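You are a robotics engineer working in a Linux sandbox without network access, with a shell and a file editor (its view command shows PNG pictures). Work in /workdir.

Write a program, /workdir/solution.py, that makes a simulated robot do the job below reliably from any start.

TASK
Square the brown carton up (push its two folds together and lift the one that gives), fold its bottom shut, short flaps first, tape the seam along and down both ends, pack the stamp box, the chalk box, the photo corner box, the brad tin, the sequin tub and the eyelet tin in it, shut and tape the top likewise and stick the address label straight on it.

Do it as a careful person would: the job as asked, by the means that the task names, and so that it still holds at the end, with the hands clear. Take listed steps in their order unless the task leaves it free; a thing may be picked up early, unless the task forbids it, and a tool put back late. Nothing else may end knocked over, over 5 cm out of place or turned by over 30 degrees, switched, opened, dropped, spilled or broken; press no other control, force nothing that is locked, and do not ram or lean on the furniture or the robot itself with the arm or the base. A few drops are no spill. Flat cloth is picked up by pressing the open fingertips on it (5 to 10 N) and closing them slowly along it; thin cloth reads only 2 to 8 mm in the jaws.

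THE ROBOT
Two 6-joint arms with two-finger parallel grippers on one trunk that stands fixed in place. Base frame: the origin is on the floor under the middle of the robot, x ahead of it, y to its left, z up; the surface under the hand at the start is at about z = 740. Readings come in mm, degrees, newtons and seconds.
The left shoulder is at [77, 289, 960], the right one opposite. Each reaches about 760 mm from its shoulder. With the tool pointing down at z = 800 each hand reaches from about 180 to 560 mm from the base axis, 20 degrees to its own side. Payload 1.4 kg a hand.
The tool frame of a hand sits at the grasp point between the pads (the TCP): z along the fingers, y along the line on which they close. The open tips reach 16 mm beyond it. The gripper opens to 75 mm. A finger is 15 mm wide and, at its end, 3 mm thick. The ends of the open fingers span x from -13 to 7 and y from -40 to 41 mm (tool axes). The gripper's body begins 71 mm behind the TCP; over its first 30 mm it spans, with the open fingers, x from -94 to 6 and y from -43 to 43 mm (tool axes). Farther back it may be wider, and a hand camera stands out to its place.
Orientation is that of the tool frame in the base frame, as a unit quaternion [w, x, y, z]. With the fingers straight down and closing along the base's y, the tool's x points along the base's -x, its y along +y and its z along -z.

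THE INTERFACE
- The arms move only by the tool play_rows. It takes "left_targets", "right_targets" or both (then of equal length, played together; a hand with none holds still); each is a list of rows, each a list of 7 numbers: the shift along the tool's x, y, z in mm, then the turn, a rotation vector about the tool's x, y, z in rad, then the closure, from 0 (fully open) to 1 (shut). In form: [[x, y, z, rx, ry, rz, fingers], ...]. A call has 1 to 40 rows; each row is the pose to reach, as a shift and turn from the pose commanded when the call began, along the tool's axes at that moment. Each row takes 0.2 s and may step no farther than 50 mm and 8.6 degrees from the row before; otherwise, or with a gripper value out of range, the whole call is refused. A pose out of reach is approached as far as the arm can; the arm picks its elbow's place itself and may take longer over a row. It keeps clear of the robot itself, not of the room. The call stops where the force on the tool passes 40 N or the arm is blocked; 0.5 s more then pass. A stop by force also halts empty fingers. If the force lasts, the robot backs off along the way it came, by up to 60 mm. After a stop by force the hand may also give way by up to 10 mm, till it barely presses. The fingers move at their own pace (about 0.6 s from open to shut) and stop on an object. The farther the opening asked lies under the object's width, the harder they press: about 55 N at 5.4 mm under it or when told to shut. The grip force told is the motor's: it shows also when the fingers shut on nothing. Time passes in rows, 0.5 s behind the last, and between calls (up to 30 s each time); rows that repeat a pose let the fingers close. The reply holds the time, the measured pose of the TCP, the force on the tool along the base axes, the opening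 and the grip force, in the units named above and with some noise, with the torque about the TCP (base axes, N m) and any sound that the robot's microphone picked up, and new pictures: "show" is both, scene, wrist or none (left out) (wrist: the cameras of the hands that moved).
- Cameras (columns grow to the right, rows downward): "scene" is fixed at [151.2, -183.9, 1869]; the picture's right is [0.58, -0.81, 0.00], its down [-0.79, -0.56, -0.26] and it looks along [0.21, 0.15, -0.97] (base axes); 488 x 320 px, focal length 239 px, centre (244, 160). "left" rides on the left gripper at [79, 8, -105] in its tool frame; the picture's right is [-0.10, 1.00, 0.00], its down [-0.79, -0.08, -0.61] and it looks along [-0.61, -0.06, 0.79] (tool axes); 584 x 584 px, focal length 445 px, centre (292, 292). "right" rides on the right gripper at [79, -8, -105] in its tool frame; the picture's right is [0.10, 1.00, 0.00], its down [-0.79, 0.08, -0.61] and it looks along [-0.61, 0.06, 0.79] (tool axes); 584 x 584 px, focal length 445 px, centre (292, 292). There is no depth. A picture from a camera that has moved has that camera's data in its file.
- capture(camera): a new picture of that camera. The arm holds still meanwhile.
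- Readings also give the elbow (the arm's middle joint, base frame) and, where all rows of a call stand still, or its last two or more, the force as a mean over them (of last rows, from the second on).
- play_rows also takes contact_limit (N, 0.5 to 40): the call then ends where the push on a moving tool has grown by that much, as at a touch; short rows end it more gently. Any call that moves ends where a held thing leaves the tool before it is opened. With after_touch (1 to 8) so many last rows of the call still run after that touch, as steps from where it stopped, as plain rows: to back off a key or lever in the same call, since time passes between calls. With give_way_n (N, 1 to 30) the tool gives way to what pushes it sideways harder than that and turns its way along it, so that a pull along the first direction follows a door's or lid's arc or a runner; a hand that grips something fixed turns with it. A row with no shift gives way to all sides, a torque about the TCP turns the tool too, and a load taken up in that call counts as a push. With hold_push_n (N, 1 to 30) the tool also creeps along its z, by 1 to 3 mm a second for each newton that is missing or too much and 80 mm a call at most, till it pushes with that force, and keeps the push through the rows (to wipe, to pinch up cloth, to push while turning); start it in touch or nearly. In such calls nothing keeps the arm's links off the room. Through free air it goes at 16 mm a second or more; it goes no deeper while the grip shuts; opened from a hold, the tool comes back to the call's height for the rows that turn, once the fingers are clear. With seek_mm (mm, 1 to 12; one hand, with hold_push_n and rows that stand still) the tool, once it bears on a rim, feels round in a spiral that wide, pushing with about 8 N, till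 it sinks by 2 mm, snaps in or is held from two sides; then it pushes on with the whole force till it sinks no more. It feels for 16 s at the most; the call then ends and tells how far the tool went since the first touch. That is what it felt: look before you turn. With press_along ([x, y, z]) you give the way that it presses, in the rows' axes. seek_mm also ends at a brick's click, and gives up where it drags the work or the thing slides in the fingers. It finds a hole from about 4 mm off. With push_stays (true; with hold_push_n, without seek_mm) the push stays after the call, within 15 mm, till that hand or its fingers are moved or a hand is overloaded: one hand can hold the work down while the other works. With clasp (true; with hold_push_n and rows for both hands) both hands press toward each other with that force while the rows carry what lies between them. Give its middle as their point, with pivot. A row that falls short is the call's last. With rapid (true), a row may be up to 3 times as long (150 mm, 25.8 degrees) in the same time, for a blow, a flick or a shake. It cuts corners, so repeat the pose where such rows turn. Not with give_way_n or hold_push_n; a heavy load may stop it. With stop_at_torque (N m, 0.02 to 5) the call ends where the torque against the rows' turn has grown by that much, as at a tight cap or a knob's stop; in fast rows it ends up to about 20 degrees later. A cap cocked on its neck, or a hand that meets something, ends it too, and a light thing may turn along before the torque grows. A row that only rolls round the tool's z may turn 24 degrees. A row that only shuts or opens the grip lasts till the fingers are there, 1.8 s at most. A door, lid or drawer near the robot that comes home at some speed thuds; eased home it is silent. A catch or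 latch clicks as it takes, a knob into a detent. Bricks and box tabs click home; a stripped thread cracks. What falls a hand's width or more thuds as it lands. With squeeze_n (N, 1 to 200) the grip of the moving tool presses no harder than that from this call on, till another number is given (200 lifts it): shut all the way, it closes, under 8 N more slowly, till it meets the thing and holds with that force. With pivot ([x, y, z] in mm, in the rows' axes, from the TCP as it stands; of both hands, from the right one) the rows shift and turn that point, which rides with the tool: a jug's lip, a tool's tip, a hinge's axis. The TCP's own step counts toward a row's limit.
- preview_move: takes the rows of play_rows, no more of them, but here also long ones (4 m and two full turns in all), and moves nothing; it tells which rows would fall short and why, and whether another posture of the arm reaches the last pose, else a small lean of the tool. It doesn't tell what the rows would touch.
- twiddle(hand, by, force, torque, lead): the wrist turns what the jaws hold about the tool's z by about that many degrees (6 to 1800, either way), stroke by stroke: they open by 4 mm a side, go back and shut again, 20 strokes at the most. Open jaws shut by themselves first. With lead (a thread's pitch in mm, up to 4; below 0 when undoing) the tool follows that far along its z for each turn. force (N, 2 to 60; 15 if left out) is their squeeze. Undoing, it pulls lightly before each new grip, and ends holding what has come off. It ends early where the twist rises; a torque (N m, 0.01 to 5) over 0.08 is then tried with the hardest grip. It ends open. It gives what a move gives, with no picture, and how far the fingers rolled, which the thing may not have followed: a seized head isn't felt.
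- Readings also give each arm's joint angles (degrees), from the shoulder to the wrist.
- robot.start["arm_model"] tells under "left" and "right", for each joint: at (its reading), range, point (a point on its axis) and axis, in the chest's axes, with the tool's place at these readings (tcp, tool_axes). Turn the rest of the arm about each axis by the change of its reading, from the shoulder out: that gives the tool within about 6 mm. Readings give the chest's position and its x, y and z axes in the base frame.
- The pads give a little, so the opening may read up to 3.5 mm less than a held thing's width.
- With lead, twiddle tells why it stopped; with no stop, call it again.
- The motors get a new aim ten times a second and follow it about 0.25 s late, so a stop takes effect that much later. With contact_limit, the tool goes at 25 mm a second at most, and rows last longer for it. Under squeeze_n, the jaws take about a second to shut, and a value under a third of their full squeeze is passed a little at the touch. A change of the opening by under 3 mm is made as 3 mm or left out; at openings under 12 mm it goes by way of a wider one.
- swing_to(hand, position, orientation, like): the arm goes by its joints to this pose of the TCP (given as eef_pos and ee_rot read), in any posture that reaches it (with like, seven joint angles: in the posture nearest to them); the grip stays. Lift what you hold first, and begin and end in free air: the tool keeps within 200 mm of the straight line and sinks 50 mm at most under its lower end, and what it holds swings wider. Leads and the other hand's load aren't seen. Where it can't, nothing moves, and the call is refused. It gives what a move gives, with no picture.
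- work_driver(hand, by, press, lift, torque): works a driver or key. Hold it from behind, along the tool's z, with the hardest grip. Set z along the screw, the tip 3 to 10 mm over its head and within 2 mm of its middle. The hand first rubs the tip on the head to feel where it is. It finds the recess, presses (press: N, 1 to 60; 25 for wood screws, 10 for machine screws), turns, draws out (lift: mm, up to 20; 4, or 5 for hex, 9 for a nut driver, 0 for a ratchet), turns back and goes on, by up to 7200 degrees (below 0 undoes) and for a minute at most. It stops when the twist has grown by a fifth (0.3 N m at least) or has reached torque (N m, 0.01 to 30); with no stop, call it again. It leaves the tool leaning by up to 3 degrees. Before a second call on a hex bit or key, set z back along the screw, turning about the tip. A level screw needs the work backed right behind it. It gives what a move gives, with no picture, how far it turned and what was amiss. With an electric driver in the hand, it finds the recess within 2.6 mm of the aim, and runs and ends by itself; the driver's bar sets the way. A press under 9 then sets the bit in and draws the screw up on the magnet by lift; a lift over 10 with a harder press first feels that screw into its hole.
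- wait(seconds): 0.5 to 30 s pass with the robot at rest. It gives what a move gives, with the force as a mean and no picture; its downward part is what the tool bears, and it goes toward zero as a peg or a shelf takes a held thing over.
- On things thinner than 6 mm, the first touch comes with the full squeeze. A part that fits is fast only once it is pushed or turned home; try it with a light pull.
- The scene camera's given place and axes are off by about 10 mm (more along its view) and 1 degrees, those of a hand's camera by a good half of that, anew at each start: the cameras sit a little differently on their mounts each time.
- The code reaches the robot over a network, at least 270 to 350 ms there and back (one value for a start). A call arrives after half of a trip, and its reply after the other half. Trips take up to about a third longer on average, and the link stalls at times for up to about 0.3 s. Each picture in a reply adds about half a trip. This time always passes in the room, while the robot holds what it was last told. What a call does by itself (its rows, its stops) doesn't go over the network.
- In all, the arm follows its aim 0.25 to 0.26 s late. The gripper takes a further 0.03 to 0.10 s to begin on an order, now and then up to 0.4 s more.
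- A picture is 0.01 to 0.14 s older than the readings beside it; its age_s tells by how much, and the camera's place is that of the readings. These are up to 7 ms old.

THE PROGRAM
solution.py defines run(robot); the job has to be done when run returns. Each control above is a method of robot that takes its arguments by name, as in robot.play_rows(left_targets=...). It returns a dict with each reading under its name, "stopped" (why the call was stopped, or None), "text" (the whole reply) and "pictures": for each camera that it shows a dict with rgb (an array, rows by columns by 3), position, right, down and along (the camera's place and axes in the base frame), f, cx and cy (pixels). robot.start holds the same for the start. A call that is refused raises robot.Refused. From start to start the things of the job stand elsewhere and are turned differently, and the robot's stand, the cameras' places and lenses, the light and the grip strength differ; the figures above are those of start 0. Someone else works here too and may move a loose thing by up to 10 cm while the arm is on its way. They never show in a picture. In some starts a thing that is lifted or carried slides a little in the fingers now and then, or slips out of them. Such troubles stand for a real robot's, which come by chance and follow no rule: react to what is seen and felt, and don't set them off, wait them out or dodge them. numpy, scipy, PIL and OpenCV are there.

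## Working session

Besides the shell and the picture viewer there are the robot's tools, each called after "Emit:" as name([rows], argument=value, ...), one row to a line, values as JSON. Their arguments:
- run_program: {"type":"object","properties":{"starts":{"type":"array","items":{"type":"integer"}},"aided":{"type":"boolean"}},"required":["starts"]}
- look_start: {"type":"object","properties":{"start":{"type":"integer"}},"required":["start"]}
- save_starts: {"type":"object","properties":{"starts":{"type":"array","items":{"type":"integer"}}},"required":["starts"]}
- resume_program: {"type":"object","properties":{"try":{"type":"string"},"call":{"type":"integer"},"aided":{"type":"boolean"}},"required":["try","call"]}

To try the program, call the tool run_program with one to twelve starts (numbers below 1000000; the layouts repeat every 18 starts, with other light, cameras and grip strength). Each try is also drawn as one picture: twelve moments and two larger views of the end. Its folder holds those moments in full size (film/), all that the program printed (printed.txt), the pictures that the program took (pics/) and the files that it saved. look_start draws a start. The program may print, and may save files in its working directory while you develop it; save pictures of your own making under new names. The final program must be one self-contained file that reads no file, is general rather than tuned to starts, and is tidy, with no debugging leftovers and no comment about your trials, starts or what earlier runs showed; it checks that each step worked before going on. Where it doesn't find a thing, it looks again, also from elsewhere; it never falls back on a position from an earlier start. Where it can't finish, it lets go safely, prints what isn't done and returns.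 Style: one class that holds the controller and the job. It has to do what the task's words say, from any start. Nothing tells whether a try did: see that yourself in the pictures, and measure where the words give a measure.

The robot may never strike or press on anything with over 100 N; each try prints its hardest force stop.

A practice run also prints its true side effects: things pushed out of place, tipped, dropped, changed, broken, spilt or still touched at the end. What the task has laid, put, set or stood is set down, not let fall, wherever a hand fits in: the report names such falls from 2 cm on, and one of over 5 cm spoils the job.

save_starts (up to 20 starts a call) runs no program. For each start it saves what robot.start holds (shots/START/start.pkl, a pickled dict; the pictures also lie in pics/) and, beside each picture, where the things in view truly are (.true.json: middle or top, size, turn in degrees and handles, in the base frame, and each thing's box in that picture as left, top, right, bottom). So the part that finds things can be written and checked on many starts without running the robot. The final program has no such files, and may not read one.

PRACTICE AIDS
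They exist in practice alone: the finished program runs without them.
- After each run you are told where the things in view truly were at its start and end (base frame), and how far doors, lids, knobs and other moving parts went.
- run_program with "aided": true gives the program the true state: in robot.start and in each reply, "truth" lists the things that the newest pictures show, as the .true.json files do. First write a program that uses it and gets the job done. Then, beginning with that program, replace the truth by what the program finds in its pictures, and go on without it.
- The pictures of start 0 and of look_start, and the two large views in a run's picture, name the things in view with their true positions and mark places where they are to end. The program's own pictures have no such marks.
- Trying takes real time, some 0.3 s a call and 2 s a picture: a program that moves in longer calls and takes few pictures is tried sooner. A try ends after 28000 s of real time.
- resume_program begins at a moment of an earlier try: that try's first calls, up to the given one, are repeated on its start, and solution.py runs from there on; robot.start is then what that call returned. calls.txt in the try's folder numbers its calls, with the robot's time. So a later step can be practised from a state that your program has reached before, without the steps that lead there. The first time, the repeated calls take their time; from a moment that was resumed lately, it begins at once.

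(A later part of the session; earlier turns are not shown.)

```bash
cd /workdir; cat src/y_job.py src/c_things.py src/f_find.py
```

```text
    # ----------------------------------------------------------------- the job

    def back_off(self, hand):
        """Opens a hand's fingers a little unless they carry something, and draws it back where there is most room."""
        self.adopt(hand, self.command[hand])
        if not self.held[hand].name and self.width(hand) > 2:
            self.grip(hand, min(self.aim[hand].grip, opening(self.width(hand) + 20)), squeeze_n=200)
        p, R, grip, _ = self.aim[hand]
        room, back = self.room(hand, grip), -R[:, 2]
        ways = (Z, back, back + Z, back * [1, 1, 0] + 1e-6, SIDE[hand] * Y, SIDE[hand] * Y + Z)
        shifts = [(0, 0 * Z)] + [(0, 50 * unit(way)) for way in ways]
        shift = roomiest(shifts, lambda shift: (room(p + part * shift, R) + 20 * (1 - part) for part in (1, 0.5)))[0]
        self.go(hand, Aim(p + shift), speed=60)

    def let_go(self):
        """Takes all pushes off and backs both hands off; a hand that the other one hems in tries again after it."""
        for hand in HANDS:
            held = self.held[hand]
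            if held.name and self.width(hand) < held.width - 8:
                self.held[hand] = NOTHING
            if not self.held[hand].name:
                self.contact[hand] = FINGERTIP
        with suppress(Trouble):
            self.move({hand: [Aim(push=NO_PUSH)] for hand in HANDS})
        hemmed = set(HANDS)
        for hand in 2 * HANDS:
            with suppress(Trouble):
                if hand in hemmed:
                    self.back_off(hand)
                    hemmed.remove(hand)

    def attempt(self, step, *args):
        """Does a step, and tells whether it worked; after a trouble it lets go, looks at the carton again and tries anew."""
        for tries in range(4):
            try:
                if tries and self.doubts is not None:
                    self.inspect(self.box, *self.doubts)
                self.doubts = None if self.box is None or step in (self.stick_label, self.tidy_up) else []
                step(*args)
                return True
            except (Trouble, ValueError) as trouble:
                print(f"In {step.__name__}, {trouble}.")
                self.let_go()
        return False

    def tidy_up(self):
        """Puts down what the hands still hold, lays the tape gun back and draws both hands back."""
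        for name in filter(self.carrier, ITEMS):
            self.set_aside(name)
        if self.carrier("gun"):
            self.lay_gun(self.parking_place())
        if self.gun_home is not None and np.linalg.norm(gun_place(self.blocks["gun"]) - self.gun_home) > 30:
            self.return_gun()
        for hand in HANDS:
            self.rest(hand)

    def steps(self):
        """The job's steps in their order, each with what it is called and its arguments."""
        closing = lambda end: [(f"folding the {end}'s short flaps", self.fold_short_flaps), (f"folding the {end}'s long flaps", self.fold_long_flaps),
                               (f"taping the {end}", self.tape_seam)]
        return [("finding the things", self.find_things), ("moving the tape gun aside", self.park_gun),
                *[(f"moving the {name} aside", self.clear_away, name) for name in ITEMS],
                ("squaring the carton up", self.square_up), ("standing it bottom up", self.stand_up), *closing("bottom"),
                ("turning it upright", self.turn_upright), ("turning it for packing", self.turn_for_packing),
                *[(f"packing the {name}", self.pack, name) for name in ITEMS], ("looking into the carton", self.check_packing), *closing("top"),
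                ("sticking the label on", self.stick_label)]

    def work(self):
        undone = []
        for title, *step in self.steps():
            if undone or not self.attempt(*step):
                undone.append(title)
        if not self.attempt(self.tidy_up):
            undone.append("tidying up")
        print(f"Not done: {', '.join(undone)}." if undone else "The carton is packed, taped and labelled.")


# -------------------------------------------------------------------------- things

def cuboid(*spans):
    return np.array(list(product(*spans)), float)


def drum(x, y, radius, low, high):
    return np.array([vec(x, y, z) + radius * heading(a) for a in range(0, 360, 15) for z in (low, high)])


def placed(parts, x, y, yaw=0.0, z=0.0):
    R = turn(Z, yaw)
    return [part @ R.T + [x, y, z] for part in parts]


# Colours: the least and the most strength of the tint, and its direction with a tolerance.
COLOURS = {"mat": (26, 120, 200, 20), "wood": (12, 29, 300, 28), "card": (30.5, 50, 303, 13), "tape": (50, 190, 301, 11),
           "blue": (35, 190, 127, 20), "purple": (35, 190, 60, 18), "lime": (45, 190, 235, 13), "pink": (30, 90, 19, 13),
           "orange": (66, 190, 303, 9), "yellow": (62, 190, 283, 8), "red": (60, 190, 350, 14)}
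MAT_TINT = vec(-56, -20.5)
MAT_TOP, MAT_HALF = 741.0, vec(159.5, 219.7)
EDGE_BEFORE_MAT, EDGE_BEYOND_MAT, WALL_BESIDE_MAT = 190.0, 560.0, 580.0

# An item's slot lies along and across the carton's seam. The hand that brings it there faces that way along the seam,
# with that tilt, and holds it so far behind its middle.
Item = namedtuple("Item", "colour size slot facing tilt behind")
ITEMS = {"stamp box": Item("blue", vec(78, 46, 30), (-66, 40), 180, 28, 20),
         "chalk box": Item("purple", vec(72, 50, 22), (-68, -26), 180, 28, 20),
         "photo corner box": Item("lime", vec(62, 40, 34), (6, -26), 0, 8, 0),
         "brad tin": Item("orange", vec(52, 52, 24), (66, 40), 0, 40, 0),
         "sequin tub": Item("pink", vec(44, 44, 38), (6, 40), 0, 8, 0),
         "eyelet tin": Item("yellow", vec(48, 48, 30), (68, -30), 0, 42, 0)}


def is_round(name):
    return ITEMS[name].size[0] == ITEMS[name].size[1]


def item_balls(name):
    half = ITEMS[name].size / 2 - 6
    rim = [half[0] * heading(a)[:2] for a in range(0, 360, 30)] if is_round(name) else cuboid((-1, 0, 1), (-1, 1)) * half[:2]
    return np.array([(x, y, z, 6) for x, y in rim for z in (-half[2], half[2])])


# The tape gun's own frame has its origin in the handle's middle; it lies on its side, with x toward the roller.
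GUN_HEIGHT = TABLE + 29
ROLL, ROLLER, GUN_MIDDLE = vec(130, 27, 0), vec(235, -32.5, 0), vec(93.5, 18, 0)
GUN_PARTS = [cuboid((-59, 69), (-10, 10), (-15, 15)), drum(*ROLL[:2], 37, 24, 26)]
GUN_BALLS = np.array([(x, 0, 0, 20) for x in (-45, -15, 15, 45)]
                     + [(*(ROLL + 30 * heading(a))[:2], z, 27) for a in range(0, 360, 45) for z in (-8, 8)]
                     + [(x, y, z, r) for x, y, r in ((235, -32.5, 14), (222, -15, 11), (205, -12, 18)) for z in (-17, 0, 17)])
GUN_WEIGHT = (4.5, vec(90, 12, 0))

LABEL_HALF, FEEDER_HALF = vec(57, 38), vec(59, 60, 37.5)
LABEL_HEIGHT, FEEDER_BEHIND_LABEL = TABLE + 75, 26.0
LABEL_BALLS = np.array([(x, y, z, 12) for x, z in ((20, 0), (45, -10), (65, -25), (80, -45)) for y in (-28, 0, 28)])
LEAFLET_LEAN, LEAFLET_HALF = 25.0, vec(30, 210, 146)

# The carton: where its middle is, which way its seam runs, how it is tipped (a rotation), the angle between
# its walls, and by how much the flaps at its upper and at its lower end are folded in.
Carton = namedtuple("Carton", "x y yaw tipped skew upper lower")
STANDING, ON_SIDE, ON_END = np.eye(3), turn(X, 90), turn(Y, 90)
OPEN, HALF_SHUT, SHUT, FLAT_SKEW, FLAT_SIZE = np.zeros(4), vec(87, 53, 87, 53), np.full(4, 90.0), 2.0, vec(262, 380)
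HINGE_UP, FLAP, CREASE, CARTON_FLOOR = vec(47, 51, 47, 51), 80.0, 42.0, MAT_TOP + 8


def panels(box):
    """A carton's walls and flaps as blocks. Its sides count from the seam's far end to the left; even ones are short."""
    lean = 80 * heading(box.skew)
    folds = np.array([110 * X - lean, 110 * X + lean, -110 * X + lean, -110 * X - lean])
    spans = np.roll(folds, -1, axis=0) - folds
    blocks = {}
    for side, half in enumerate((80, 110, 80, 110)):
        along = spans[side] / (2 * half)
        out = vec(along[1], -along[0], 0)
        middle = folds[side] + half * along + 2 * out
        blocks[f"wall {side}"] = Block(middle, np.array([out, along, Z]).T, vec(2, half, HINGE_UP[side]))
        for name, up, angle in (("upper", Z, box.upper[side]), ("lower", -Z, box.lower[side])):
            c, s = cos(angle), sin(angle)
            axes = np.array([c * out + s * up, along, c * up - s * out]).T
            blocks[f"{name} {side}"] = Block(middle + HINGE_UP[side] * up + FLAP / 2 * axes[:, 2], axes, vec(2, half - 4, FLAP / 2))
    R = turn(Z, box.yaw) @ box.tipped
    depth = max(np.abs(R[2] @ b.axes) @ b.half - R[2] @ b.centre for b in blocks.values())
    middle = vec(box.x, box.y, MAT_TOP + depth)
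    return {"box " + name: Block(middle + R @ b.centre, R @ b.axes, b.half) for name, b in blocks.items()}


def carton_parts(box):
    """The carton's outline as convex parts."""
    points = {name: corners(block) for name, block in panels(box).items()}
    body = [name for name in points if "wall" in name or getattr(box, name.split()[1])[int(name[-1])] > 89]
    return [np.vstack([points.pop(name) for name in body])] + list(points.values())


def middle_of(box):
    blocks = panels(box)
    return (blocks["box wall 0"].centre + blocks["box wall 2"].centre) / 2


def folded(box, sides, angle):
    return box._replace(upper=np.where(np.isin(range(4), sides), angle, box.upper))


def facing(box, yaw):
    """The same standing carton, told with that end of its seam as the far one which points more nearly a given way."""
    near = yaw + wrap(box.yaw - yaw, 180)
    places = 2 * (cos(near - box.yaw) < 0)
    return box._replace(yaw=near, upper=np.roll(box.upper, places), lower=np.roll(box.lower, places))


def top_of(box):
    return middle_of(box) + 53 * Z


def plan_of(box):
    """The rectangle that a standing carton covers."""
    return Block(top_of(box), turn(Z, box.yaw), vec(114, 84, 0))


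def within(block, points):
    """Whether points (x, y) lie over or under a block that lies flat."""
    return np.all(np.abs((points - block.centre[:2]) @ block.axes[:2, :2]) < block.half[:2], axis=-1)


def yaw_of(block):
    return np.degrees(np.arctan2(block.axes[1, 0], block.axes[0, 0]))


def leaflet_block(x, y, yaw):
    axes = turn(Z, yaw) @ turn(Y, LEAFLET_LEAN)
    return Block(vec(x, y, TABLE) + axes @ (LEAFLET_HALF * [1, 0, 1]), axes, LEAFLET_HALF)


def gun_block(x, y, yaw):
    return Block(vec(x, y, GUN_HEIGHT) + turn(Z, yaw) @ GUN_MIDDLE, turn(Z, yaw), vec(154, 63, 29))


def gun_place(block):
    return vec(*(block.centre - block.axes @ GUN_MIDDLE)[:2], yaw_of(block))


def footprint_balls(block):
    """Points along the rim of a block that lies flat, at the height of the table."""
    rim = [(a, b, 0) for a, b in cuboid(np.linspace(-1, 1, 9), np.linspace(-1, 1, 9)) if max(abs(a), abs(b)) == 1]
    return np.array([(x, y, TABLE + 10, 0) for x, y, _ in block.centre + (rim * block.half) @ block.axes.T])

    # ---------------------------------------------------------- finding things

    def find_leaflet(self, views):
        face = lambda place: [corners(leaflet_block(*place))[:4]]
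        place, quality = self.fit(views, face, [(self.mat[0] + 280, self.mat[1], 0)], (35, 45, 7), ["paper"], ("leaflet",))
        self.blocks["leaflet"] = leaflet_block(*place)
        return quality > 0.5

    def find_gun(self, views):
        """Finds the gun about where it was, or, given several views, by the red hub of its roll."""
        colours, ignore = ["red"], ("gun",)
        searches = [([gun_place(self.blocks["gun"])], (8, 8, 4), 60)] if "gun" in self.blocks else []
        if len(views) > 1:
            roll = vec(*self.spot(views, colours, GUN_HEIGHT + 25, 75, ignore), 0)
            searches.append(([(*(roll - turn(Z, yaw) @ ROLL)[:2], yaw) for yaw in range(0, 360, 45)], (20, 20, 10), 260))
        for starts, spread, leeway in searches:
            place, quality = self.fit(views, lambda at: placed(GUN_PARTS, *at, GUN_HEIGHT), starts, spread, colours, ignore, leeway)
            if quality > 0.5:
                self.blocks["gun"] = gun_block(*place)
                return True
        return False

    def find_item(self, name, views, floor=TABLE):
        colour, size = ITEMS[name][:2]
        x, y = self.spot(views, [colour], floor + size[2] / 2, size[0], (name,))
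        if is_round(name):
            solid, starts, spread = drum(0, 0, size[0] / 2, 0, size[2]), [(x, y)], (12, 12)
        else:
            solid, starts, spread = cuboid(*np.outer(size[:2], (-0.5, 0.5)), (0, size[2])), [(x, y, a) for a in (0, 60, 120)], (12, 12, 20)
        place, quality = self.fit(views, lambda at: placed([solid], *at, z=floor), starts, spread, [colour], (name,))
        if quality > 0.55:
            self.blocks[name] = Block(vec(*place[:2], floor + size[2] / 2), turn(Z, 0 if is_round(name) else place[2]), size / 2)
        return quality > 0.55

    def find_label(self, views):
        """Finds the feeder, and on it the label, whose free end points toward the robot."""
        ignore = ("feeder",)
        x, y = self.spot(views, ["slate"], TABLE + 45, 120, ignore)
        solid = cuboid(*np.outer(FEEDER_HALF[:2], (-1, 1)), (TABLE, LABEL_HEIGHT))
        (x, y, yaw), quality = self.fit(views, lambda at: placed([solid], *at), [(x, y, 0), (x, y, 45)], (20, 20, 15), ["slate"], ignore)
        if quality < 0.5:
            return False
        yaw = wrap(yaw, 90)
        self.blocks["feeder"] = Block(vec(x, y, TABLE + FEEDER_HALF[2]), turn(Z, yaw), FEEDER_HALF)
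        sheet = cuboid(*np.outer(LABEL_HALF, (-1, 1)), (LABEL_HEIGHT,))
        start = vec(*(vec(x, y, 0) - FEEDER_BEHIND_LABEL * heading(yaw))[:2], yaw)
        place, quality = self.fit(views, lambda at: placed([sheet], *at), [start], (4, 4, 3), ["paper"], ignore, 8)
        self.label = place if quality > 0.5 else None
        return quality > 0.5

    def find(self, name, views):
        finders = {"leaflet": self.find_leaflet, "gun": self.find_gun, "feeder": self.find_label}
        return finders[name](views) if name in finders else self.find_item(name, views)

    def look_for(self, name):
        """Whether a thing is found where it was last seen, or else anywhere on the table."""
        places = [vec(x, y, TABLE) for y in (-350, 400, 0) for x in (300, 550)]
        if name in self.blocks:
            last = self.blocks[name].centre
            places = [last] + sorted(places, key=lambda place: np.linalg.norm(place - last))
        for place in places:
            hand = min(HANDS, key=lambda hand: (bool(self.held[hand].name), -SIDE[hand] * place[1]))
            bearing = np.degrees(np.arctan2(*(place - self.arm[hand].base)[1::-1]))
            if self.find(name, [self.look(hand, place, 330, bearing + swing, 60) for swing in (-25, 25)]):
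                return True
        return False

    def search(self, name):
        if not self.look_for(name):
            raise Trouble(f"the {name} is not found")

    def find_things(self):
        views = self.survey()
        self.calibrate(views)
        for name in [name for name in ("leaflet", "feeder", "gun", *ITEMS) if not self.find(name, views)]:
            self.search(name)
        self.gun_home = gun_place(self.blocks["gun"])

    def fit_box(self, views, guess, widely):
        """The carton that fits the views best, starting from a guess, and how well it does."""
        loose = (guess.upper != 0) & (guess.upper < 30)
        start, spread = [*guess[:3], guess.skew, *guess.upper[loose]], [12, 12, 4, 5] + [8] * loose.sum()

        def box(x):
            upper = guess.upper.copy()
            upper[loose] = x[4:]
            return guess._replace(x=x[0], y=x[1], yaw=x[2], skew=x[3], upper=upper)
        starts = [start]
        if widely:
            middle = self.spot(views, ["card"], middle_of(guess)[2], 250, ("box",))
            starts, spread = [[*middle, guess.yaw + a, *start[3:]] for a in (0, -45, 45)], 3 * np.array(spread)
        best, quality = self.fit(views, lambda x: carton_parts(box(x)), starts, spread, ["card", "tape"], ("box", *ITEMS))
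        return box(best), quality

    def inspect(self, *guesses):
        """Looks at the carton from both sides, and if need be from more; it is as it was, or like one of the guesses, best the first."""
        guesses, views = guesses or (self.box,), []
        hands = [hand for hand in HANDS if not self.held[hand].name]
        for azimuth, elevation in ((50, 55), (15, 50), (85, 50)):
            for hand in hands:
                self.face(hand, middle_of(guesses[0]), 430, -SIDE[hand] * azimuth, elevation)
            views += [self.snap(hand) for hand in hands]
            for widely in (False, True) if len(views) > 1 else ():
                fits = [self.fit_box(views, guess, widely) for guess in guesses]
                box, quality = max(fits, key=lambda found: found[1] + 0.012 * (found is fits[0]))
                if quality > 0.9:
                    return self.set_box(box)
        raise Trouble("the carton is not as it should be")
```

```bash
cd /workdir; cat dev/gs.py | head -120; cat dev/g7.py; cat dev/lib2.py; cat dev/lg.py
```

```text
def steps_until(j,last,verbose={}):
    for i,(tag,f,*args) in enumerate(j.steps()+[('tidy',j.tidy_up)]):
        if getattr(j,'stage',0)<=i<=last:
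            j.stage=i;VERBOSE[0]=verbose.get(i,0)
            if not j.attempt(f,*args):print('FAILED',i,tag);break
            j.stage=i+1
    print('time',j.reading['time'])
import builtins
def print(*a,**k):
    s=' '.join(str(x) for x in a)
    with open('dev.txt','a') as f:f.write(s+'\n')
    if s.startswith(('In ','FAILED','Not done','While','The ','Traceback','time')) or 'Error' in s:builtins.print(s[:230] if 'Error' not in s else s)
def gun_err(j,tag):
    if 'truth' not in j.reading:return
    j.note(j.robot.capture(camera='scene'));t=j.robot.T.get('red tape gun')
    if t and t['n']==j.robot.n and 'handles' in t:
        p,R=j.pose('left');h=j.held['left'];G=R@h.axes;o=p+R@h.origin
        print('  gun',tag,'handle',(t['handles'][0]-o)@G,'middle',(t['centre']-o)@G-GUN_MIDDLE,'tilt',t['tilt'])
    t=j.robot.T.get('carton')
    if t and t['n']==j.robot.n:
        e=min((t['centre']-panels(j.box)[f'box wall {k}'].centre for k in(1,3)),key=np.linalg.norm);print('  boxoff',tag,e@turn(Z,j.box.yaw),round(wrap(t['yaw']-j.box.yaw,180),1))
_roll=Job.roll
def roll(j,*a,**k):
    _roll(j,*a,**k);print('   ',j.robot.n,a[1:3],j.roller().round(),j.steering.round(),np.round(j.reading['left_wrist_force']@turn(Z,j.box.yaw)))
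    if a[1:3] in((-131,-44),(-80,12),(80,12)):gun_err(j,a[1])
Job.roll=roll
_bl=Job.bare_length
def bl(j):b=_bl(j);print('  bare',b);return b
Job.bare_length=bl
_cf=Job.crack_folds
def cf(j,d):print('  crack',d);return _cf(j,d)
Job.crack_folds=cf
_li=Job.look_inside
def li(j):_li(j);print('  inside',[n for n in ITEMS if n in j.blocks and within(plan_of(j.box),j.blocks[n].centre[:2])])
Job.look_inside=li
_fl=Job.find_laid_label
def fl(j):p=_fl(j);print('  label',p if p is None else np.r_[(vec(*p[:2],0)-top_of(j.box))@turn(Z,j.box.yaw)[:,:2],p[2]-j.box.yaw]);return p
Job.find_laid_label=fl
_bd=Job.bend
def bd(j,*a):
    g=_bd(j,*a);l=[x[2] for x in j.robot.log[-6:] if x[0]=='play_rows'];print('  bend',a,g,'calls',[round(max(r['left_width'],0) if 'left_targets' in k else r['right_width']) for n,k,r in j.robot.log[-6:] if n=='play_rows']);return g
Job.bend=bd
def experiment(j):
    steps_until(j,26)
    if j.stage<26:j.attempt(j.tidy_up)
import pickle,glob,sys,time
exec(compile(''.join(open(f).read() for f in sorted(glob.glob('/workdir/src/[a-y]_*.py'))+['/workdir/dev/dev2.py']),'ALL','exec'))
class Dry:
    Refused=RuntimeError
    def __init__(s,start):
        s.start=start;s.pics=start.get('pictures');s.r={k:v for k,v in start.items() if k not in('pictures','arm_model')};s.n=0;s.cmd={};s.q={};s.T={}
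        for h in HANDS:
            w,x,y,z=start[h+'_ee_rot'];s.cmd[h]=(A(*start[h+'_eef_pos']),Rotation.from_quat([x,y,z,w]).as_matrix());s.q[h]=inverse(RATED[h],*s.cmd[h])[0]
    def play_rows(s,**k):
        s.n+=1
        for h in HANDS:
            if h+'_targets' in k:
                p0,R0=s.cmd[h]
                for r in np.array(k[h+'_targets']):
                    p,R=p0+R0@r[:3],R0@Rotation.from_rotvec(r[3:6]).as_matrix();qc=inverse(RATED[h],p,R)[0]-DROOP;L=lag_limit(qc)-BACKLASH;s.q[h]=np.clip(s.q[h],qc-L,qc+L)
                s.cmd[h]=(p,R);s.put(h,r[6]);n=len(k[h+'_targets'])
        s.r['time']+=n*.2+.8
        return dict(s.r,stopped=None,text='',pictures={})
    def put(s,h,grip):
        p,R=forward(RATED[h],s.q[h])[:2];x,y,z,w=Rotation.from_matrix(R).as_quat();q=np.degrees(s.q[h])*([-1,1,1,1,1,-1] if h=='left' else [1,1,1,1,-1,1])+[0,0,90,0,90,0]
        s.r.update({h+'_eef_pos':list(p),h+'_ee_rot':[w,x,y,z],h+'_joint angles':list(np.insert(q,2,0)),h+'_width':75*(1-grip)})
    def capture(s,**k):s.n+=1;return dict(s.r,stopped=None,text='',pictures=s.pics)
    def wait(s,seconds):s.r['time']+=seconds;return s.capture()
def dry(n):return Job(Dry(pickle.load(open(f'/workdir/shots/{n}/start.pkl','rb'))))
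def loadrun(run):
    d=glob.glob(f'/workdir/runs/{run}*')[0];L=pickle.load(open(d+'/log.pkl','rb'));S,blind=pickle.load(open(d+'/states2.pkl','rb'));return L,S,blind
def job_at(run,idx=-1):
    L,S,blind=loadrun(run);r=dict(L['log'][0][2])
    for l in (L['log'][:idx+1] if idx>=0 else L['log']):r.update(l[2])
    j=Job(Dry(r));restore(j,S[(round(r['time'],1),)+tuple(np.round(r['left_eef_pos']))+tuple(np.round(r['right_eef_pos']))],blind)
    for h in HANDS:j.robot.cmd[h]=forward(RATED[h],j.command[h])[:2]
    return j
def truths(L):return {t['name'].replace('brown carton ','').replace('brown ',''):t for l in L['log'] for t in l[2].get('truth',[])}
def project(j,v,P):
    eye,ax=j.camera(v);s=(np.atleast_2d(P)-eye)@ax;f,cx,cy=v.lens
    return s[:,:2]/np.maximum(s[:,2:],1e-3)*f+[cx-.5,cy-.5],s[:,2]
EDG=[(a,b) for a in range(8) for b in range(a) if bin(a^b).count('1')==1]
def overlay(j,v,blocks=None,parts=(),mask=None):
    im=v.rgb.copy()
    if mask:m=j.mask(v,mask);im[m&~ndimage.binary_erosion(m)]=(255,0,255)
    for n,b in (j.blocks if blocks is None else blocks).items():
        if n=='table':continue
        C=corners(b)
        for a,c in EDG:
            uv,z=project(j,v,np.linspace(C[a],C[c],30));uv=uv[z>30]
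            if len(uv)>1:cv2.polylines(im,[np.round(np.clip(uv,-3000,3000)*8).astype(np.int32)],False,(0,255,255),1,cv2.LINE_AA,3)
    for p in parts:
        uv,z=project(j,v,p)
        if z.min()>20:cv2.polylines(im,[np.round(cv2.convexHull(uv.astype(np.float32))*8).astype(np.int32)],True,(0,0,255),1,cv2.LINE_AA,3)
    return im
def show(ims,cols=3,scale=.7,out='/workdir/v/a.png'):
    ims=[cv2.resize(i,None,fx=scale,fy=scale,interpolation=cv2.INTER_AREA) for i in ims];ims+=[ims[0]*0]*(-len(ims)%cols)
    cv2.imwrite(out,np.vstack([np.hstack(ims[i:i+cols]) for i in range(0,len(ims),cols)])[...,::-1])
def alltruth(run):
    L,_,_=loadrun(run);return truths(L)
def views_of(run):return [rich(v[1]) for v in loadrun(run)[0]['views']]
def found(run):
    "job after the survey, with all things found (cached)"
    import os
    j=job_at(run,33);f=f'/workdir/dev/cache/{run}.pkl';os.makedirs('/workdir/dev/cache',exist_ok=True)
    if not os.path.exists(f):
        k=job_at(run,33);L,S,blind=loadrun(run);V=views_of(run)[:16];k.arm=dict(RATED);k.blocks={'table':k.blocks['table']}
        k.mount=rich(pickle.loads(L['views'][15][2]))['mount'];k.calibrate(V)
        print([k.find(n,V) for n in('leaflet','feeder','gun',*ITEMS)]);k.gun_home=gun_place(k.blocks['gun']);pickle.dump(dump(k),open(f,'wb'))
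    j.__dict__.update(rich(pickle.loads(pickle.load(open(f,'rb')))));return j
AUD={};TRACE=[]
def make_dry():
    Job.snap=lambda j,h:None;Job.find=lambda j,n,v:True;Job.miss=lambda j,h:np.zeros(3);Job.heard=lambda j,s:True
    Job.touch_point=lambda j,h:j.aim[h].p+j.aim[h].R@j.contact[h]
    def insp(j,*g):
        g=g[0] if g else j.box
        for h in HANDS:
            if not j.held[h].name:j.face(h,middle_of(g),430,-SIDE[h]*50,55)
        j.set_box(g)
    Job.inspect=insp;Job.seize=lambda j,h,n,w,f:j.grip(h,1.0)
    Job.bare_length=lambda j:0*len([j.look(*s) or 0 for s in [('right',top_of(j.box)-114*heading(j.box.yaw)-40*Z,300,j.box.yaw+20,50),('left',top_of(j.box)+114*heading(j.box.yaw)-40*Z,280,j.box.yaw-125,40)]])
    Job.check_packing=lambda j:[j.blocks.pop(n) for n in ITEMS];Job.follow_near_end=lambda j,p:j.set_box(j.box._replace(upper=SHUT))
    def fl(j):
        j.nl=getattr(j,'nl',0)+1;j.look('left',top_of(j.box),300,-50,65);return vec(*top_of(j.box)[:2],j.box.yaw) if j.nl%2==0 else None
    Job.find_laid_label=fl
    Job.roller=lambda j:(j.touch_point('left')-top_of(j.box))@turn(Z,j.box.yaw)-(20*Z if (j.touch_point('left')-top_of(j.box))@heading(j.box.yaw)>120 and j.aim['left'].push[2]<-4 else 0)
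    play=Job.play
    def audited(j,paths,**k):
        rows={h:j.commands(h,p) for h,p in paths.items()}
        names=[n for n in j.blocks if not n.startswith(('box','table'))]
        for i in range(1,len(next(iter(rows.values())))):
            B={};C={}
            for h in HANDS:
                c,_,a=rows[h][i] if h in rows else (j.command[h],0,j.aim[h]);q,r=inverse(j.arm[h],a.p,a.R)
                B[h]=arm_balls(j.arm[h],q,np.vstack([hand_balls(a.grip),j.held[h].balls]));C[h]=arm_balls(RATED[h],c,hand_balls(a.grip))
                if h in rows:
                    AUD['joint']=min(AUD.get('joint',99),r);AUD['robot']=min(AUD.get('robot',99),gap_to_robot(j.arm[h],B[h]))
                    for n in names:AUD[n]=min(AUD.get(n,99),gap_to_blocks(B[h],stacked([j.blocks[n]])))
            AUD['arms']=min(AUD.get('arms',99),gap_between(*B.values()));AUD['cmd']=min(AUD.get('cmd',99),gap_between(*C.values())-30)
            if TRACE and min(gap_between(*B.values()),gap_between(*C.values())-30)<8:print('   n',j.robot.n,i,round(gap_between(*B.values())),round(gap_between(*C.values())),*[(h[0],(rows[h][i][2].p).round()) for h in rows])
        return play(j,paths,**k)
    Job.play=audited
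def do(j,name,*a,lim=12):
    AUD.clear();t=time.time();t0=j.reading['time']
    try:getattr(j,name)(*a);e=''
    except Trouble as x:e='TROUBLE '+str(x)
    low={k:round(v) for k,v in AUD.items() if v<(3 if k=='joint' else lim)}
    if AUD or e:print(f"  {name}{[x for x in a if isinstance(x,str)] or ''} {j.reading['time']-t0:.0f}s cpu{time.time()-t:.0f}",low or '',e)
    return not e
def rows_of(run,n,hand):
    "joint commands of call n"
    L,_,_=loadrun(run);j=job_at(run,n-1);p0,R0=forward(RATED[hand],j.command[hand])[:2]
    return j,[(inverse(RATED[hand],p0+R0@r[:3],R0@Rotation.from_rotvec(r[3:6]).as_matrix())[0],r[6]) for r in np.array(L['log'][n][1][hand+'_targets'])]
RUNS={0:'104_start0',2:'104_start2',4:'104_start4',5:'104_start5',10:'099_start10',**{k:f'105_start{k}' for k in(1,3,6,7,8,9,11,12,13,14,15,16)}}
def loadrun(run):
    d=(glob.glob(f'/workdir/runs/{run}')+glob.glob(f'/workdir/runs/{run}_*'))[0];L=pickle.load(open(d+'/log.pkl','rb'));S,blind=pickle.load(open(d+'/states2.pkl','rb'));return L,S,blind
def surveyed(run):
    k=job_at(run,33);L,S,blind=loadrun(run);V=[rich(v[1]) for v in L['views'][:16]];k.arm=dict(RATED);k.blocks={'table':k.blocks['table']}
    k.mount=rich(pickle.loads(L['views'][15][2]))['mount'];T={t['name']:t for l in L['log'][:34] for t in l[2].get('truth',[])};return k,V,T
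def found(run):
    run=RUNS.get(run,run);j=job_at(run,33);j.__dict__.update(rich(pickle.loads(pickle.load(open(f'/workdir/dev/cache/{run}.pkl','rb')))));return j
def dry_at(r,i):
    j=found(r);st,rd,cmd,q=pickle.load(open(f'/workdir/dev/cache/dry{r}_{i}.pkl','rb'));j.__dict__.update(rich(pickle.loads(st)));j.reading=rd;j.robot.r=dict(rd);j.robot.cmd=cmd;j.robot.q=q;return j

def calibrated(k):
    j,V,T=surveyed(RUNS[k]);st,bl=pickle.load(open(f'/workdir/dev/cache/cal{k}.pkl','rb'));restore(j,st,bl);return j,V,T
exec(open('lib2.py').read())
run=sys.argv[1];L,S,blind=loadrun(run)
for n in range(int(sys.argv[2]),int(sys.argv[3])+1):
    l=L['log'][n];j=job_at(run,n);r=j.reading
    hs=[h for h in HANDS if h+'_targets' in l[1]]
    print(n,l[0][:4],*[f"{h[0]}{len(l[1][h+'_targets'])} {j.touch_point(h).round()} e{j.miss(h).round()} F{np.round(r[h+'_wrist_force'])} w{j.width(h):.0f}".replace('.','').replace('  ',' ') for h in hs],l[2]['stopped'] or '')
```

```bash
cd /workdir; cat src/h_carton.py src/k_pack.py
```

```text
    # -------------------------------------------------------------- the carton

    def begin(self, stage):
        """Takes both hands through free air to the first stage of a move that they make together."""
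        for hand, aim in zip(HANDS, stage):
            self.travel(hand, *aim[:3])

    def squaring_place(self):
        return vec(max(400, self.mat[0] - EDGE_BEFORE_MAT + 125), 60, -90)

    def work_place(self, yaw):
        return vec(max(392, self.mat[0] - EDGE_BEFORE_MAT + 100), 12, yaw)

    def slide_flat(self):
        """Slides the flat carton, under a fingertip of either hand, to where both reach its folds."""
        goal = self.squaring_place()
        for _ in range(4):
            start = vec(*self.box[:3])
            if np.all(np.abs(goal - start) < (15, 20, 6)):
                return

            def aim(hand, yaw, tilt, part, up=0.0, press=0.0, pull=0.0):
                at = lambda x, y, yaw: vec(x, y, MAT_TOP + 12) - SIDE[hand] * 130 * heading(yaw)
                R, way = down(yaw, tilt), unit(at(*goal) - at(*start))
                return Aim(tip_at(at(*start + part * (goal - start)) + up * Z, R), R, 1.0, pull * way - press * Z)
            leans = {}
            for hand in HANDS:
                room = self.room(hand, 1.0, ("box", "table"), True)
                options = [(0.05 * abs(yaw) + 0.3 * abs(tilt), (yaw, tilt)) for yaw in range(-90, 91, 30) for tilt in (-20, -10, 0, 10, 20)]
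                leans[hand] = roomiest(options, lambda lean: (room(*aim(hand, *lean, part, up)) for part in (0, 1) for up in (0, 50)))[0]
            stage = lambda *how: [aim(hand, *leans[hand], *how) for hand in HANDS]
            self.begin(stage(0, 50))
            self.both(stage(0, 5), stage(0, 0, 4), speed=60, exact=True)
            self.both(*[stage(part, 0, 4.5, 1.5) for part in np.linspace(0.1, 1, 5)], speed=50, rest=2)
            self.both(stage(1), stage(1, 50), speed=100)
            self.inspect(self.box._replace(x=goal[0], y=goal[1], yaw=goal[2]))
        raise Trouble("the flat carton does not follow the fingers")

    def fold_aims(self, depth):
        """Functions for the aims of the left hand, which braces the left fold, and of the right, which lifts the other.

        The right hand's lower fingertip lies behind the fold, by a depth below its hinge, and its upper one over the wall beyond.
        """
        R = turn(Z, self.box.yaw + 90)
        hinge = vec(self.box.x, self.box.y, MAT_TOP) - (110 - 80 * cos(self.box.skew)) * R[:, 1]

        def brace(push, press=2.0, out=0.0, up=0.0, lean=45):
            axes = R @ down(0, 0, -lean)
            return Aim(tip_at(hinge + R @ vec(0, 222 + out - 0.3 * push, 1 + up), axes), axes, 1.0, R @ vec(0, -push, -press))

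        def lift(skew, push, press=0.0, out=0.0, up=0.0):
            tilt, fold = min(25, skew / 3), vec(0, -160 * cos(skew), 4 + 160 * sin(skew))
            axes = R @ turn(X, 17) @ down(0, tilt)
            z = fold[2] - depth + 3 * sin(tilt)
            y = fold[1] - max(4 * sin(skew), (4 - (fold[2] - z) * cos(skew)) / max(sin(skew), 0.3) if skew > 76 else 0)
            force = push * unit(vec(0, 220, 4) - fold) - press * Z
            return Aim(hinge + R @ vec(0, y - out + 0.35 * push, z + up) - axes @ LOWER_TIP, axes, 0.2, R @ force)
        self.contact["right"] = LOWER_TIP
        skew = max(self.box.skew, FLAT_SKEW) if depth > 5 else FLAT_SKEW
        self.begin((brace(0, 0, 10, 50), lift(skew, 0, 0, 10, 50)))
        self.both((brace(0, 0, 7, 20), lift(skew, 0, 0, 10, 20)), speed=80, rest=2, exact=True)
        self.both((brace(0, 2, 5), lift(skew, 0, 0, 10)), speed=50, rest=2, exact=True)
        return brace, lift

    def crack_folds(self, depth):
        """Pushes the flat carton's folds together and lifts the right one; it gives only to a fingertip at its hinge's height."""
        brace, lift = self.fold_aims(depth)
        stages = lambda *steps: [(brace(push), lift(skew, push)) for skew, push in steps]
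        self.both(*stages((2, 14)), speed=25, rest=2)
        self.both(*stages((6, 14), (7, 27), (9, 27), (13, 22), (18, 16), (24, 12), (32, 8), (42, 6)), speed=25, rest=2)
        gives = self.miss("right")[1] > -10
        if gives:
            self.both(*stages((60, 4), (75, 3), (90, 2), (75, 2), (60, 1), (45, 1), (28, 0)), speed=70)
        else:
            self.both(*stages((24, 8), (12, 8), (3, 8), (2, 0)), speed=50)
        self.both((brace(0, 0, 15, 30), lift(28 if gives else 2, 0, 0, 35)), speed=80)
        self.contact["right"] = FINGERTIP
        self.inspect(self.box._replace(skew=22.0), self.box)

    def square_up(self):
        """Lifts the fold that gives, and bends it well past upright so that the carton stays square."""
        for depth in (-0.5, -3, 2, -5, 4):
            if self.box.skew < 10:
                self.slide_flat()
                self.crack_folds(depth)
        if self.box.skew < 10:
            raise Trouble("the fold does not give")
        box = self.box
        brace, lift = self.fold_aims(14.5)
        self.doubts = [box._replace(skew=skew, y=y) for skew, y in ((30.0, box.y + 20), (80.0, 15))]
        skews = np.linspace(box.skew, 90, 7)
        self.both(*[(brace(push), lift(skew, push)) for skew, push in zip(skews, np.interp(skews, (20, 45, 90), (8, 6, 3)))], speed=60)
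        if np.linalg.norm(self.miss("right")) > 20:
            raise Trouble("the fold does not come up")
        self.both((brace(2, 0, 0, 20, 35), lift(90, 3, 2)), speed=40)
        slide = (15 - box.y - 80 * cos(box.skew)) * heading(box.yaw + 180)
        slid = lambda aim: aim._replace(p=aim.p + slide)
        self.both((slid(brace(4, 0, 0, 20, 35)), slid(lift(90, 3))), speed=60)
        x, y, _ = vec(box.x, box.y, 0) + slide + 80 * cos(box.skew) * heading(box.yaw + 180)
        self.set_box(box._replace(x=x, y=y, skew=90.0))
        self.go("right", slid(lift(98, 3, 7)), speed=40)
        self.go("left", slid(brace(0, 0, 40, 28, 35)), slid(brace(0, 0, 170, 118, 35)), speed=100)
        self.go("right", *[slid(lift(skew, 1.5, 6)) for skew in (107, 115, 124, 132, 139)], speed=50, rest=15)
        self.go("right", *[slid(lift(*step)) for step in ((130, 0, 3), (115, 0, 1), (100, 0), (85, 0), (85, 0, 0, 25, 30))], speed=50)
        self.contact["right"] = FINGERTIP
        self.inspect()
        if abs(self.box.skew - 90) > 15:
            raise Trouble("the carton does not stay square")

    def turn_over(self, axis, offset, place, sweep=90):
        """Clasps the carton between two fingertips on an axis of its own, off its middle by an offset, and turns it on its way to a place."""
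        box = self.box
        half = np.abs(axis) @ (114, 84, 0) + 2
        across = np.degrees(np.arctan2(axis[1], axis[0])) - 90

        def turned(part):
            x, y, yaw = vec(*box[:3]) + min(1, 1.5 * part) * (place - vec(*box[:3]))
            return box._replace(x=x, y=y, yaw=yaw, tipped=turn(axis, part * sweep) @ box.tipped)

        def aim(hand, roll, part, up, out, push=0.0):
            now = turned(part)
            R, side = turn(Z, now.yaw + across), SIDE[hand]
            axes = R @ turn(Y, roll + 0.91 * part * sweep - 90) @ turn(X, -36 * side) @ down()
            point = middle_of(now) + turn(Z, now.yaw) @ now.tipped @ offset + side * (half + out) * R[:, 1] + up * Z
            return Aim(tip_at(point, axes), axes, 1.0, -side * push * R[:, 1])
        arc = [(part, (25 if part < 1 else 12) if sweep else 5, -1) for part in np.linspace(0, 1, 7)]
        rolls, steps = {}, [(0, 0, 25), (1, 5, 20), (0, 0, 0)] + arc
        for hand in HANDS:
            room = self.room(hand, 1.0, ("box",), True)
            rolls[hand], least = roomiest([(0, roll) for roll in range(-20, 126, 3)], lambda roll: (room(*aim(hand, roll, *step)) for step in steps), 60)
            if sweep and least < 10 and np.linalg.norm(place - box[:3]) > 15:
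                self.turn_over(axis, offset, place, 0)
                return self.turn_over(axis, offset, place)
        stage = lambda *step: [aim(hand, rolls[hand], *step) for hand in HANDS]
        self.begin(stage(0, 0, 25))
        self.both(stage(0, 0, 6), speed=100, rest=2, exact=True)
        self.both(stage(0, 0, -1, 7), speed=40)
        self.doubts = [turned(1)]
        self.both(*[stage(*step, 7) for step in arc], speed=100)
        self.both(stage(1, 5, -1, 7), speed=40)
        self.both(stage(1, 5, 0, 2), stage(1, 5, 6), speed=20)
        self.both(stage(1, 5, 20), speed=100)
        self.set_box(turned(1))
        self.doubts = [box]
        self.inspect()

    def stand_up(self):
        if self.box.tipped[2, 2] < 0.5:
            self.turn_over(-X, vec(0, 3, 25), self.work_place(-90))

    # -------------------------------------------------------------- the packing

    def turn_upright(self):
        """Tips the carton twice, from bottom up to bottom down."""
        self.set_box(facing(self.box, 0))
        while self.box.lower[1] < 45:
            self.turn_over(Y, vec(0, 0, -9.5), self.work_place(0))
            if self.box.tipped[2, 2] < -0.5:
                self.set_box(self.box._replace(tipped=STANDING, upper=OPEN, lower=SHUT))

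    def turn_for_packing(self):
        self.drag(self.work_place(-60))

    def look_inside(self):
        """Notes the items that are seen in the open carton and whose place is not known."""
        for hand in HANDS:
            self.rest(OTHER[hand])
            view = self.look(hand, middle_of(self.box), 320, -SIDE[hand] * 45, 80)
            for name, item in ITEMS.items():
                points, areas = self.footprint([view], [item.colour], CARTON_FLOOR + item.size[2], ("box", *ITEMS))
                inside = within(plan_of(self.box), points)
                if name not in self.blocks and areas[inside].sum() > 500:
                    centre = vec(*np.median(points[inside], axis=0), CARTON_FLOOR + item.size[2] / 2)
                    self.blocks[name] = Block(centre, turn(Z, self.box.yaw), item.size / 2)

    def pack(self, name):
        item = ITEMS[name]
        if name not in self.blocks and not self.carrier(name):
            self.look_inside()
        if name in self.blocks and within(plan_of(self.box), self.blocks[name].centre[:2]):
            return
        if not self.carrier(name) and abs(self.reach_for(name)[2] - item.tilt) > 12:
            self.set_aside(name)
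        hand, tilt = self.take_item(name)
        slot = vec(self.box.x, self.box.y, CARTON_FLOOR) + turn(Z, self.box.yaw) @ vec(*item.slot, 0)
        self.set_item_down(hand, slot, self.box.yaw + item.facing, tilt)

    def check_packing(self):
        """Packs once more what is not seen in the carton but somewhere else."""
        for name in filter(self.carrier, ITEMS):
            self.pack(name)
        for name in ITEMS:
            self.blocks.pop(name, None)
        self.look_inside()
        for name in [name for name in ITEMS if name not in self.blocks]:
            if self.look_for(name):
                self.pack(name)
        for name in ITEMS:
            self.blocks.pop(name, None)
```

```bash
cd /workdir/dev; for k in 2 5 9 3 1; do echo "== $k"; grep -n -E "^(In |FAILED|time|[A-Z]|>|#)" ../runs/116_start$k/dev.txt | cut -c1-170 | tail -22; done; cat dev2.py | head -80
```

```text
== 2
86:In pack, a move was stopped (a pose was out of reach).
89:In pack, a move was stopped (a pose was out of reach).
92:In pack, a move was stopped (a pose was out of reach).
95:In pack, a move was stopped (a pose was out of reach).
97:FAILED 15 packing the stamp box
98:time 955.9
== 5
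20:In fold_short_flaps, a move was stopped (a pose was out of reach).
94:In pack, the stamp box is not between the fingers.
96:In pack, the fingers do not get round the stamp box.
98:In pack, the fingers do not get round the stamp box.
100:In pack, the fingers do not get round the stamp box.
102:FAILED 15 packing the stamp box
103:time 1134.7
== 9
94:In pack, the fingers do not get round the brad tin.
96:In pack, the fingers do not get round the brad tin.
98:In pack, the fingers do not get round the brad tin.
100:In pack, the fingers do not get round the brad tin.
102:FAILED 18 packing the brad tin
103:time 1233.2
== 3
20:In stand_up, the carton is not as it should be.
29:In stand_up, the carton is not as it should be.
38:In stand_up, the carton is not as it should be.
47:In stand_up, the carton is not as it should be.
49:FAILED 9 standing it bottom up
50:time 689.4
== 1
21:In stand_up, the carton is not as it should be.
30:In stand_up, the carton is not as it should be.
66:In tape_seam, the tape does not run out along the seam.
90:In tape_seam, the tape does not run out along the seam.
114:In tape_seam, the tape does not run out along the seam.
138:In tape_seam, the tape does not run out along the seam.
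141:FAILED 12 taping the bottom
142:time 1326.3

import pickle, time, traceback
np.set_printoptions(precision=1,suppress=True,linewidth=170)
A=vec
TUPLES={'Held':Held,'Aim':Aim,'Block':Block,'Arm':Arm,'Carton':Carton,'View':View}
def plain(o):
    if isinstance(o,tuple) and hasattr(o,'_fields'):return ('#',type(o).__name__,[({} if f=='masks' else plain(x)) for f,x in zip(o._fields,o)])
    if isinstance(o,dict):return {k:plain(v) for k,v in o.items()}
    if isinstance(o,(list,tuple)):return type(o)(plain(x) for x in o)
    return o
def rich(o):
    if isinstance(o,tuple) and len(o)==3 and isinstance(o[0],str) and o[0]=='#':return TUPLES[o[1]](*[rich(x) for x in o[2]])
    if isinstance(o,dict):return {k:rich(v) for k,v in o.items()}
    if isinstance(o,(list,tuple)):return type(o)(rich(x) for x in o)
    return o
def dump(j,full=False):return pickle.dumps(plain({k:v for k,v in j.__dict__.items() if k not in('robot','reading') and (full or k!='blind')}))
class Logged:
    def __init__(s,robot):s.r=robot;s.start=robot.start;s.Refused=robot.Refused;s.log=[('start',{},robot.start)];s.n=0;s.states={};s.fits=[];s.views=[];s.T={}
    def __getattr__(s,name):
        f=getattr(s.r,name)
        def call(**kw):
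            s.snap();r=f(**kw);s.n+=1;s.log.append((name,kw,{k:v for k,v in r.items() if k!='pictures'}))
            for t in r.get('truth',[]):s.T[t['name'].replace('brown carton ','').replace('brown ','')]=dict(t,n=s.n)
            ex=[l for l in r['text'].split('\n') if not l.startswith(('stops so far','time','left_','right_','chest','left joints','right joints','pictures'))]
            if ex and name!='capture':print('  TEXT',s.n,' | '.join(ex)[:200])
            return r
        return call
    def snap(s):s.states[s.key()]=dump(s.j)
    def key(s):r=s.j.reading;return (round(r['time'],1),)+tuple(np.round(r['left_eef_pos']))+tuple(np.round(r['right_eef_pos']))
    def save(s):
        s.snap();pickle.dump((s.states,{h:np.packbits(b) for h,b in s.j.blind.items()}),open('states2.pkl','wb'));pickle.dump(dict(log=s.log,views=s.views),open('log.pkl','wb'))
def restore(j,state,blind):
    j.__dict__.update(rich(pickle.loads(state)));j.blind={h:np.unpackbits(b)[:584*584].reshape(584,584)>0 for h,b in blind.items()}
_snap=Job.snap
def snap(j,hand):
    v=_snap(j,hand)
    if isinstance(j.robot,Logged):j.robot.views.append((j.robot.n,plain(v),dump(j),j.reading.get('truth')))
    return v
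Job.snap=snap
def run(robot):
    robot=Logged(robot);j=Job(robot);robot.j=j;j.resumed=False
    if robot.start['time']>0:
        import glob
        k=np.array(robot.key());best=(9,None)
        for f in sorted(glob.glob('/workdir/runs/*/states2.pkl'))[::-1]:
            S,blind=pickle.load(open(f,'rb'))
            for kk,v in S.items():
                d=np.abs(np.array(kk)-k).max()
                if d<best[0]:best=(d,v,blind,f)
            if best[0]<1.1:break
        if best[1] is None:print('NO STATE')
        else:restore(j,*best[1:3]);print('state',best[0],best[3]);j.resumed=True
    try:experiment(j)
    except Exception:print('\n'.join(l for l in traceback.format_exc().split('\n') if not l.startswith('    '))[-700:])
    robot.save()
_fit_box=Job.fit_box
def fit_box(j,V,g,w):
    b,q=_fit_box(j,V,g,w);j.lastq=q
    if q<.9:print(f'    fit n{len(V)} wide{int(w)} q{q:.2f}',vec(*b[:3],b.skew),b.upper)
    return b,q
Job.fit_box=fit_box
def flaps(j):
    T=j.robot.T;f=lambda n:f"{T[n]['now']:.0f}" if n in T and T[n]['n']>j.robot.n-3 else '-'
    return 'W'+f('left wall')+'/'+f('back wall')+' B'+'/'.join(f(s+' bottom flap') for s in('left','right','front','back'))+' T'+'/'.join(f(s+' top flap') for s in('left','right','front','back'))
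_inspect=Job.inspect
def inspect(j,*g):
    _inspect(j,*g);T=j.robot.T;b=j.box;e=''
    if 'carton' in T and T['carton']['n']>j.robot.n-3:
        t=T['carton'];e=min((panels(b)[f'box wall {k}'].centre-t['centre'] for k in(1,3)),key=np.linalg.norm);e=f"err{e} {wrap(b.yaw-t['yaw'],180):.1f}"
    print(f'  [{j.robot.n}] box',vec(*b[:3],b.skew).round(),b.upper.round(),f'q{j.lastq:.2f}',e,flaps(j))
Job.inspect=inspect
def say(j,tag,hands=HANDS):print(f'  [{j.robot.n}] {tag}',*[f"{h[0]} e{j.miss(h).round()} F{np.round(j.reading[h+'_wrist_force'])} w{j.width(h):.0f}" for h in hands])
_attempt=Job.attempt
def attempt(j,step,*a):
    n=j.robot.n
    try:return _attempt(j,step,*a)
    finally:
        if j.robot.n>n:print(f"{step.__name__}{[x for x in a if isinstance(x,str)] or ''} {n}-{j.robot.n}")
Job.attempt=attempt
_play=Job.play
```

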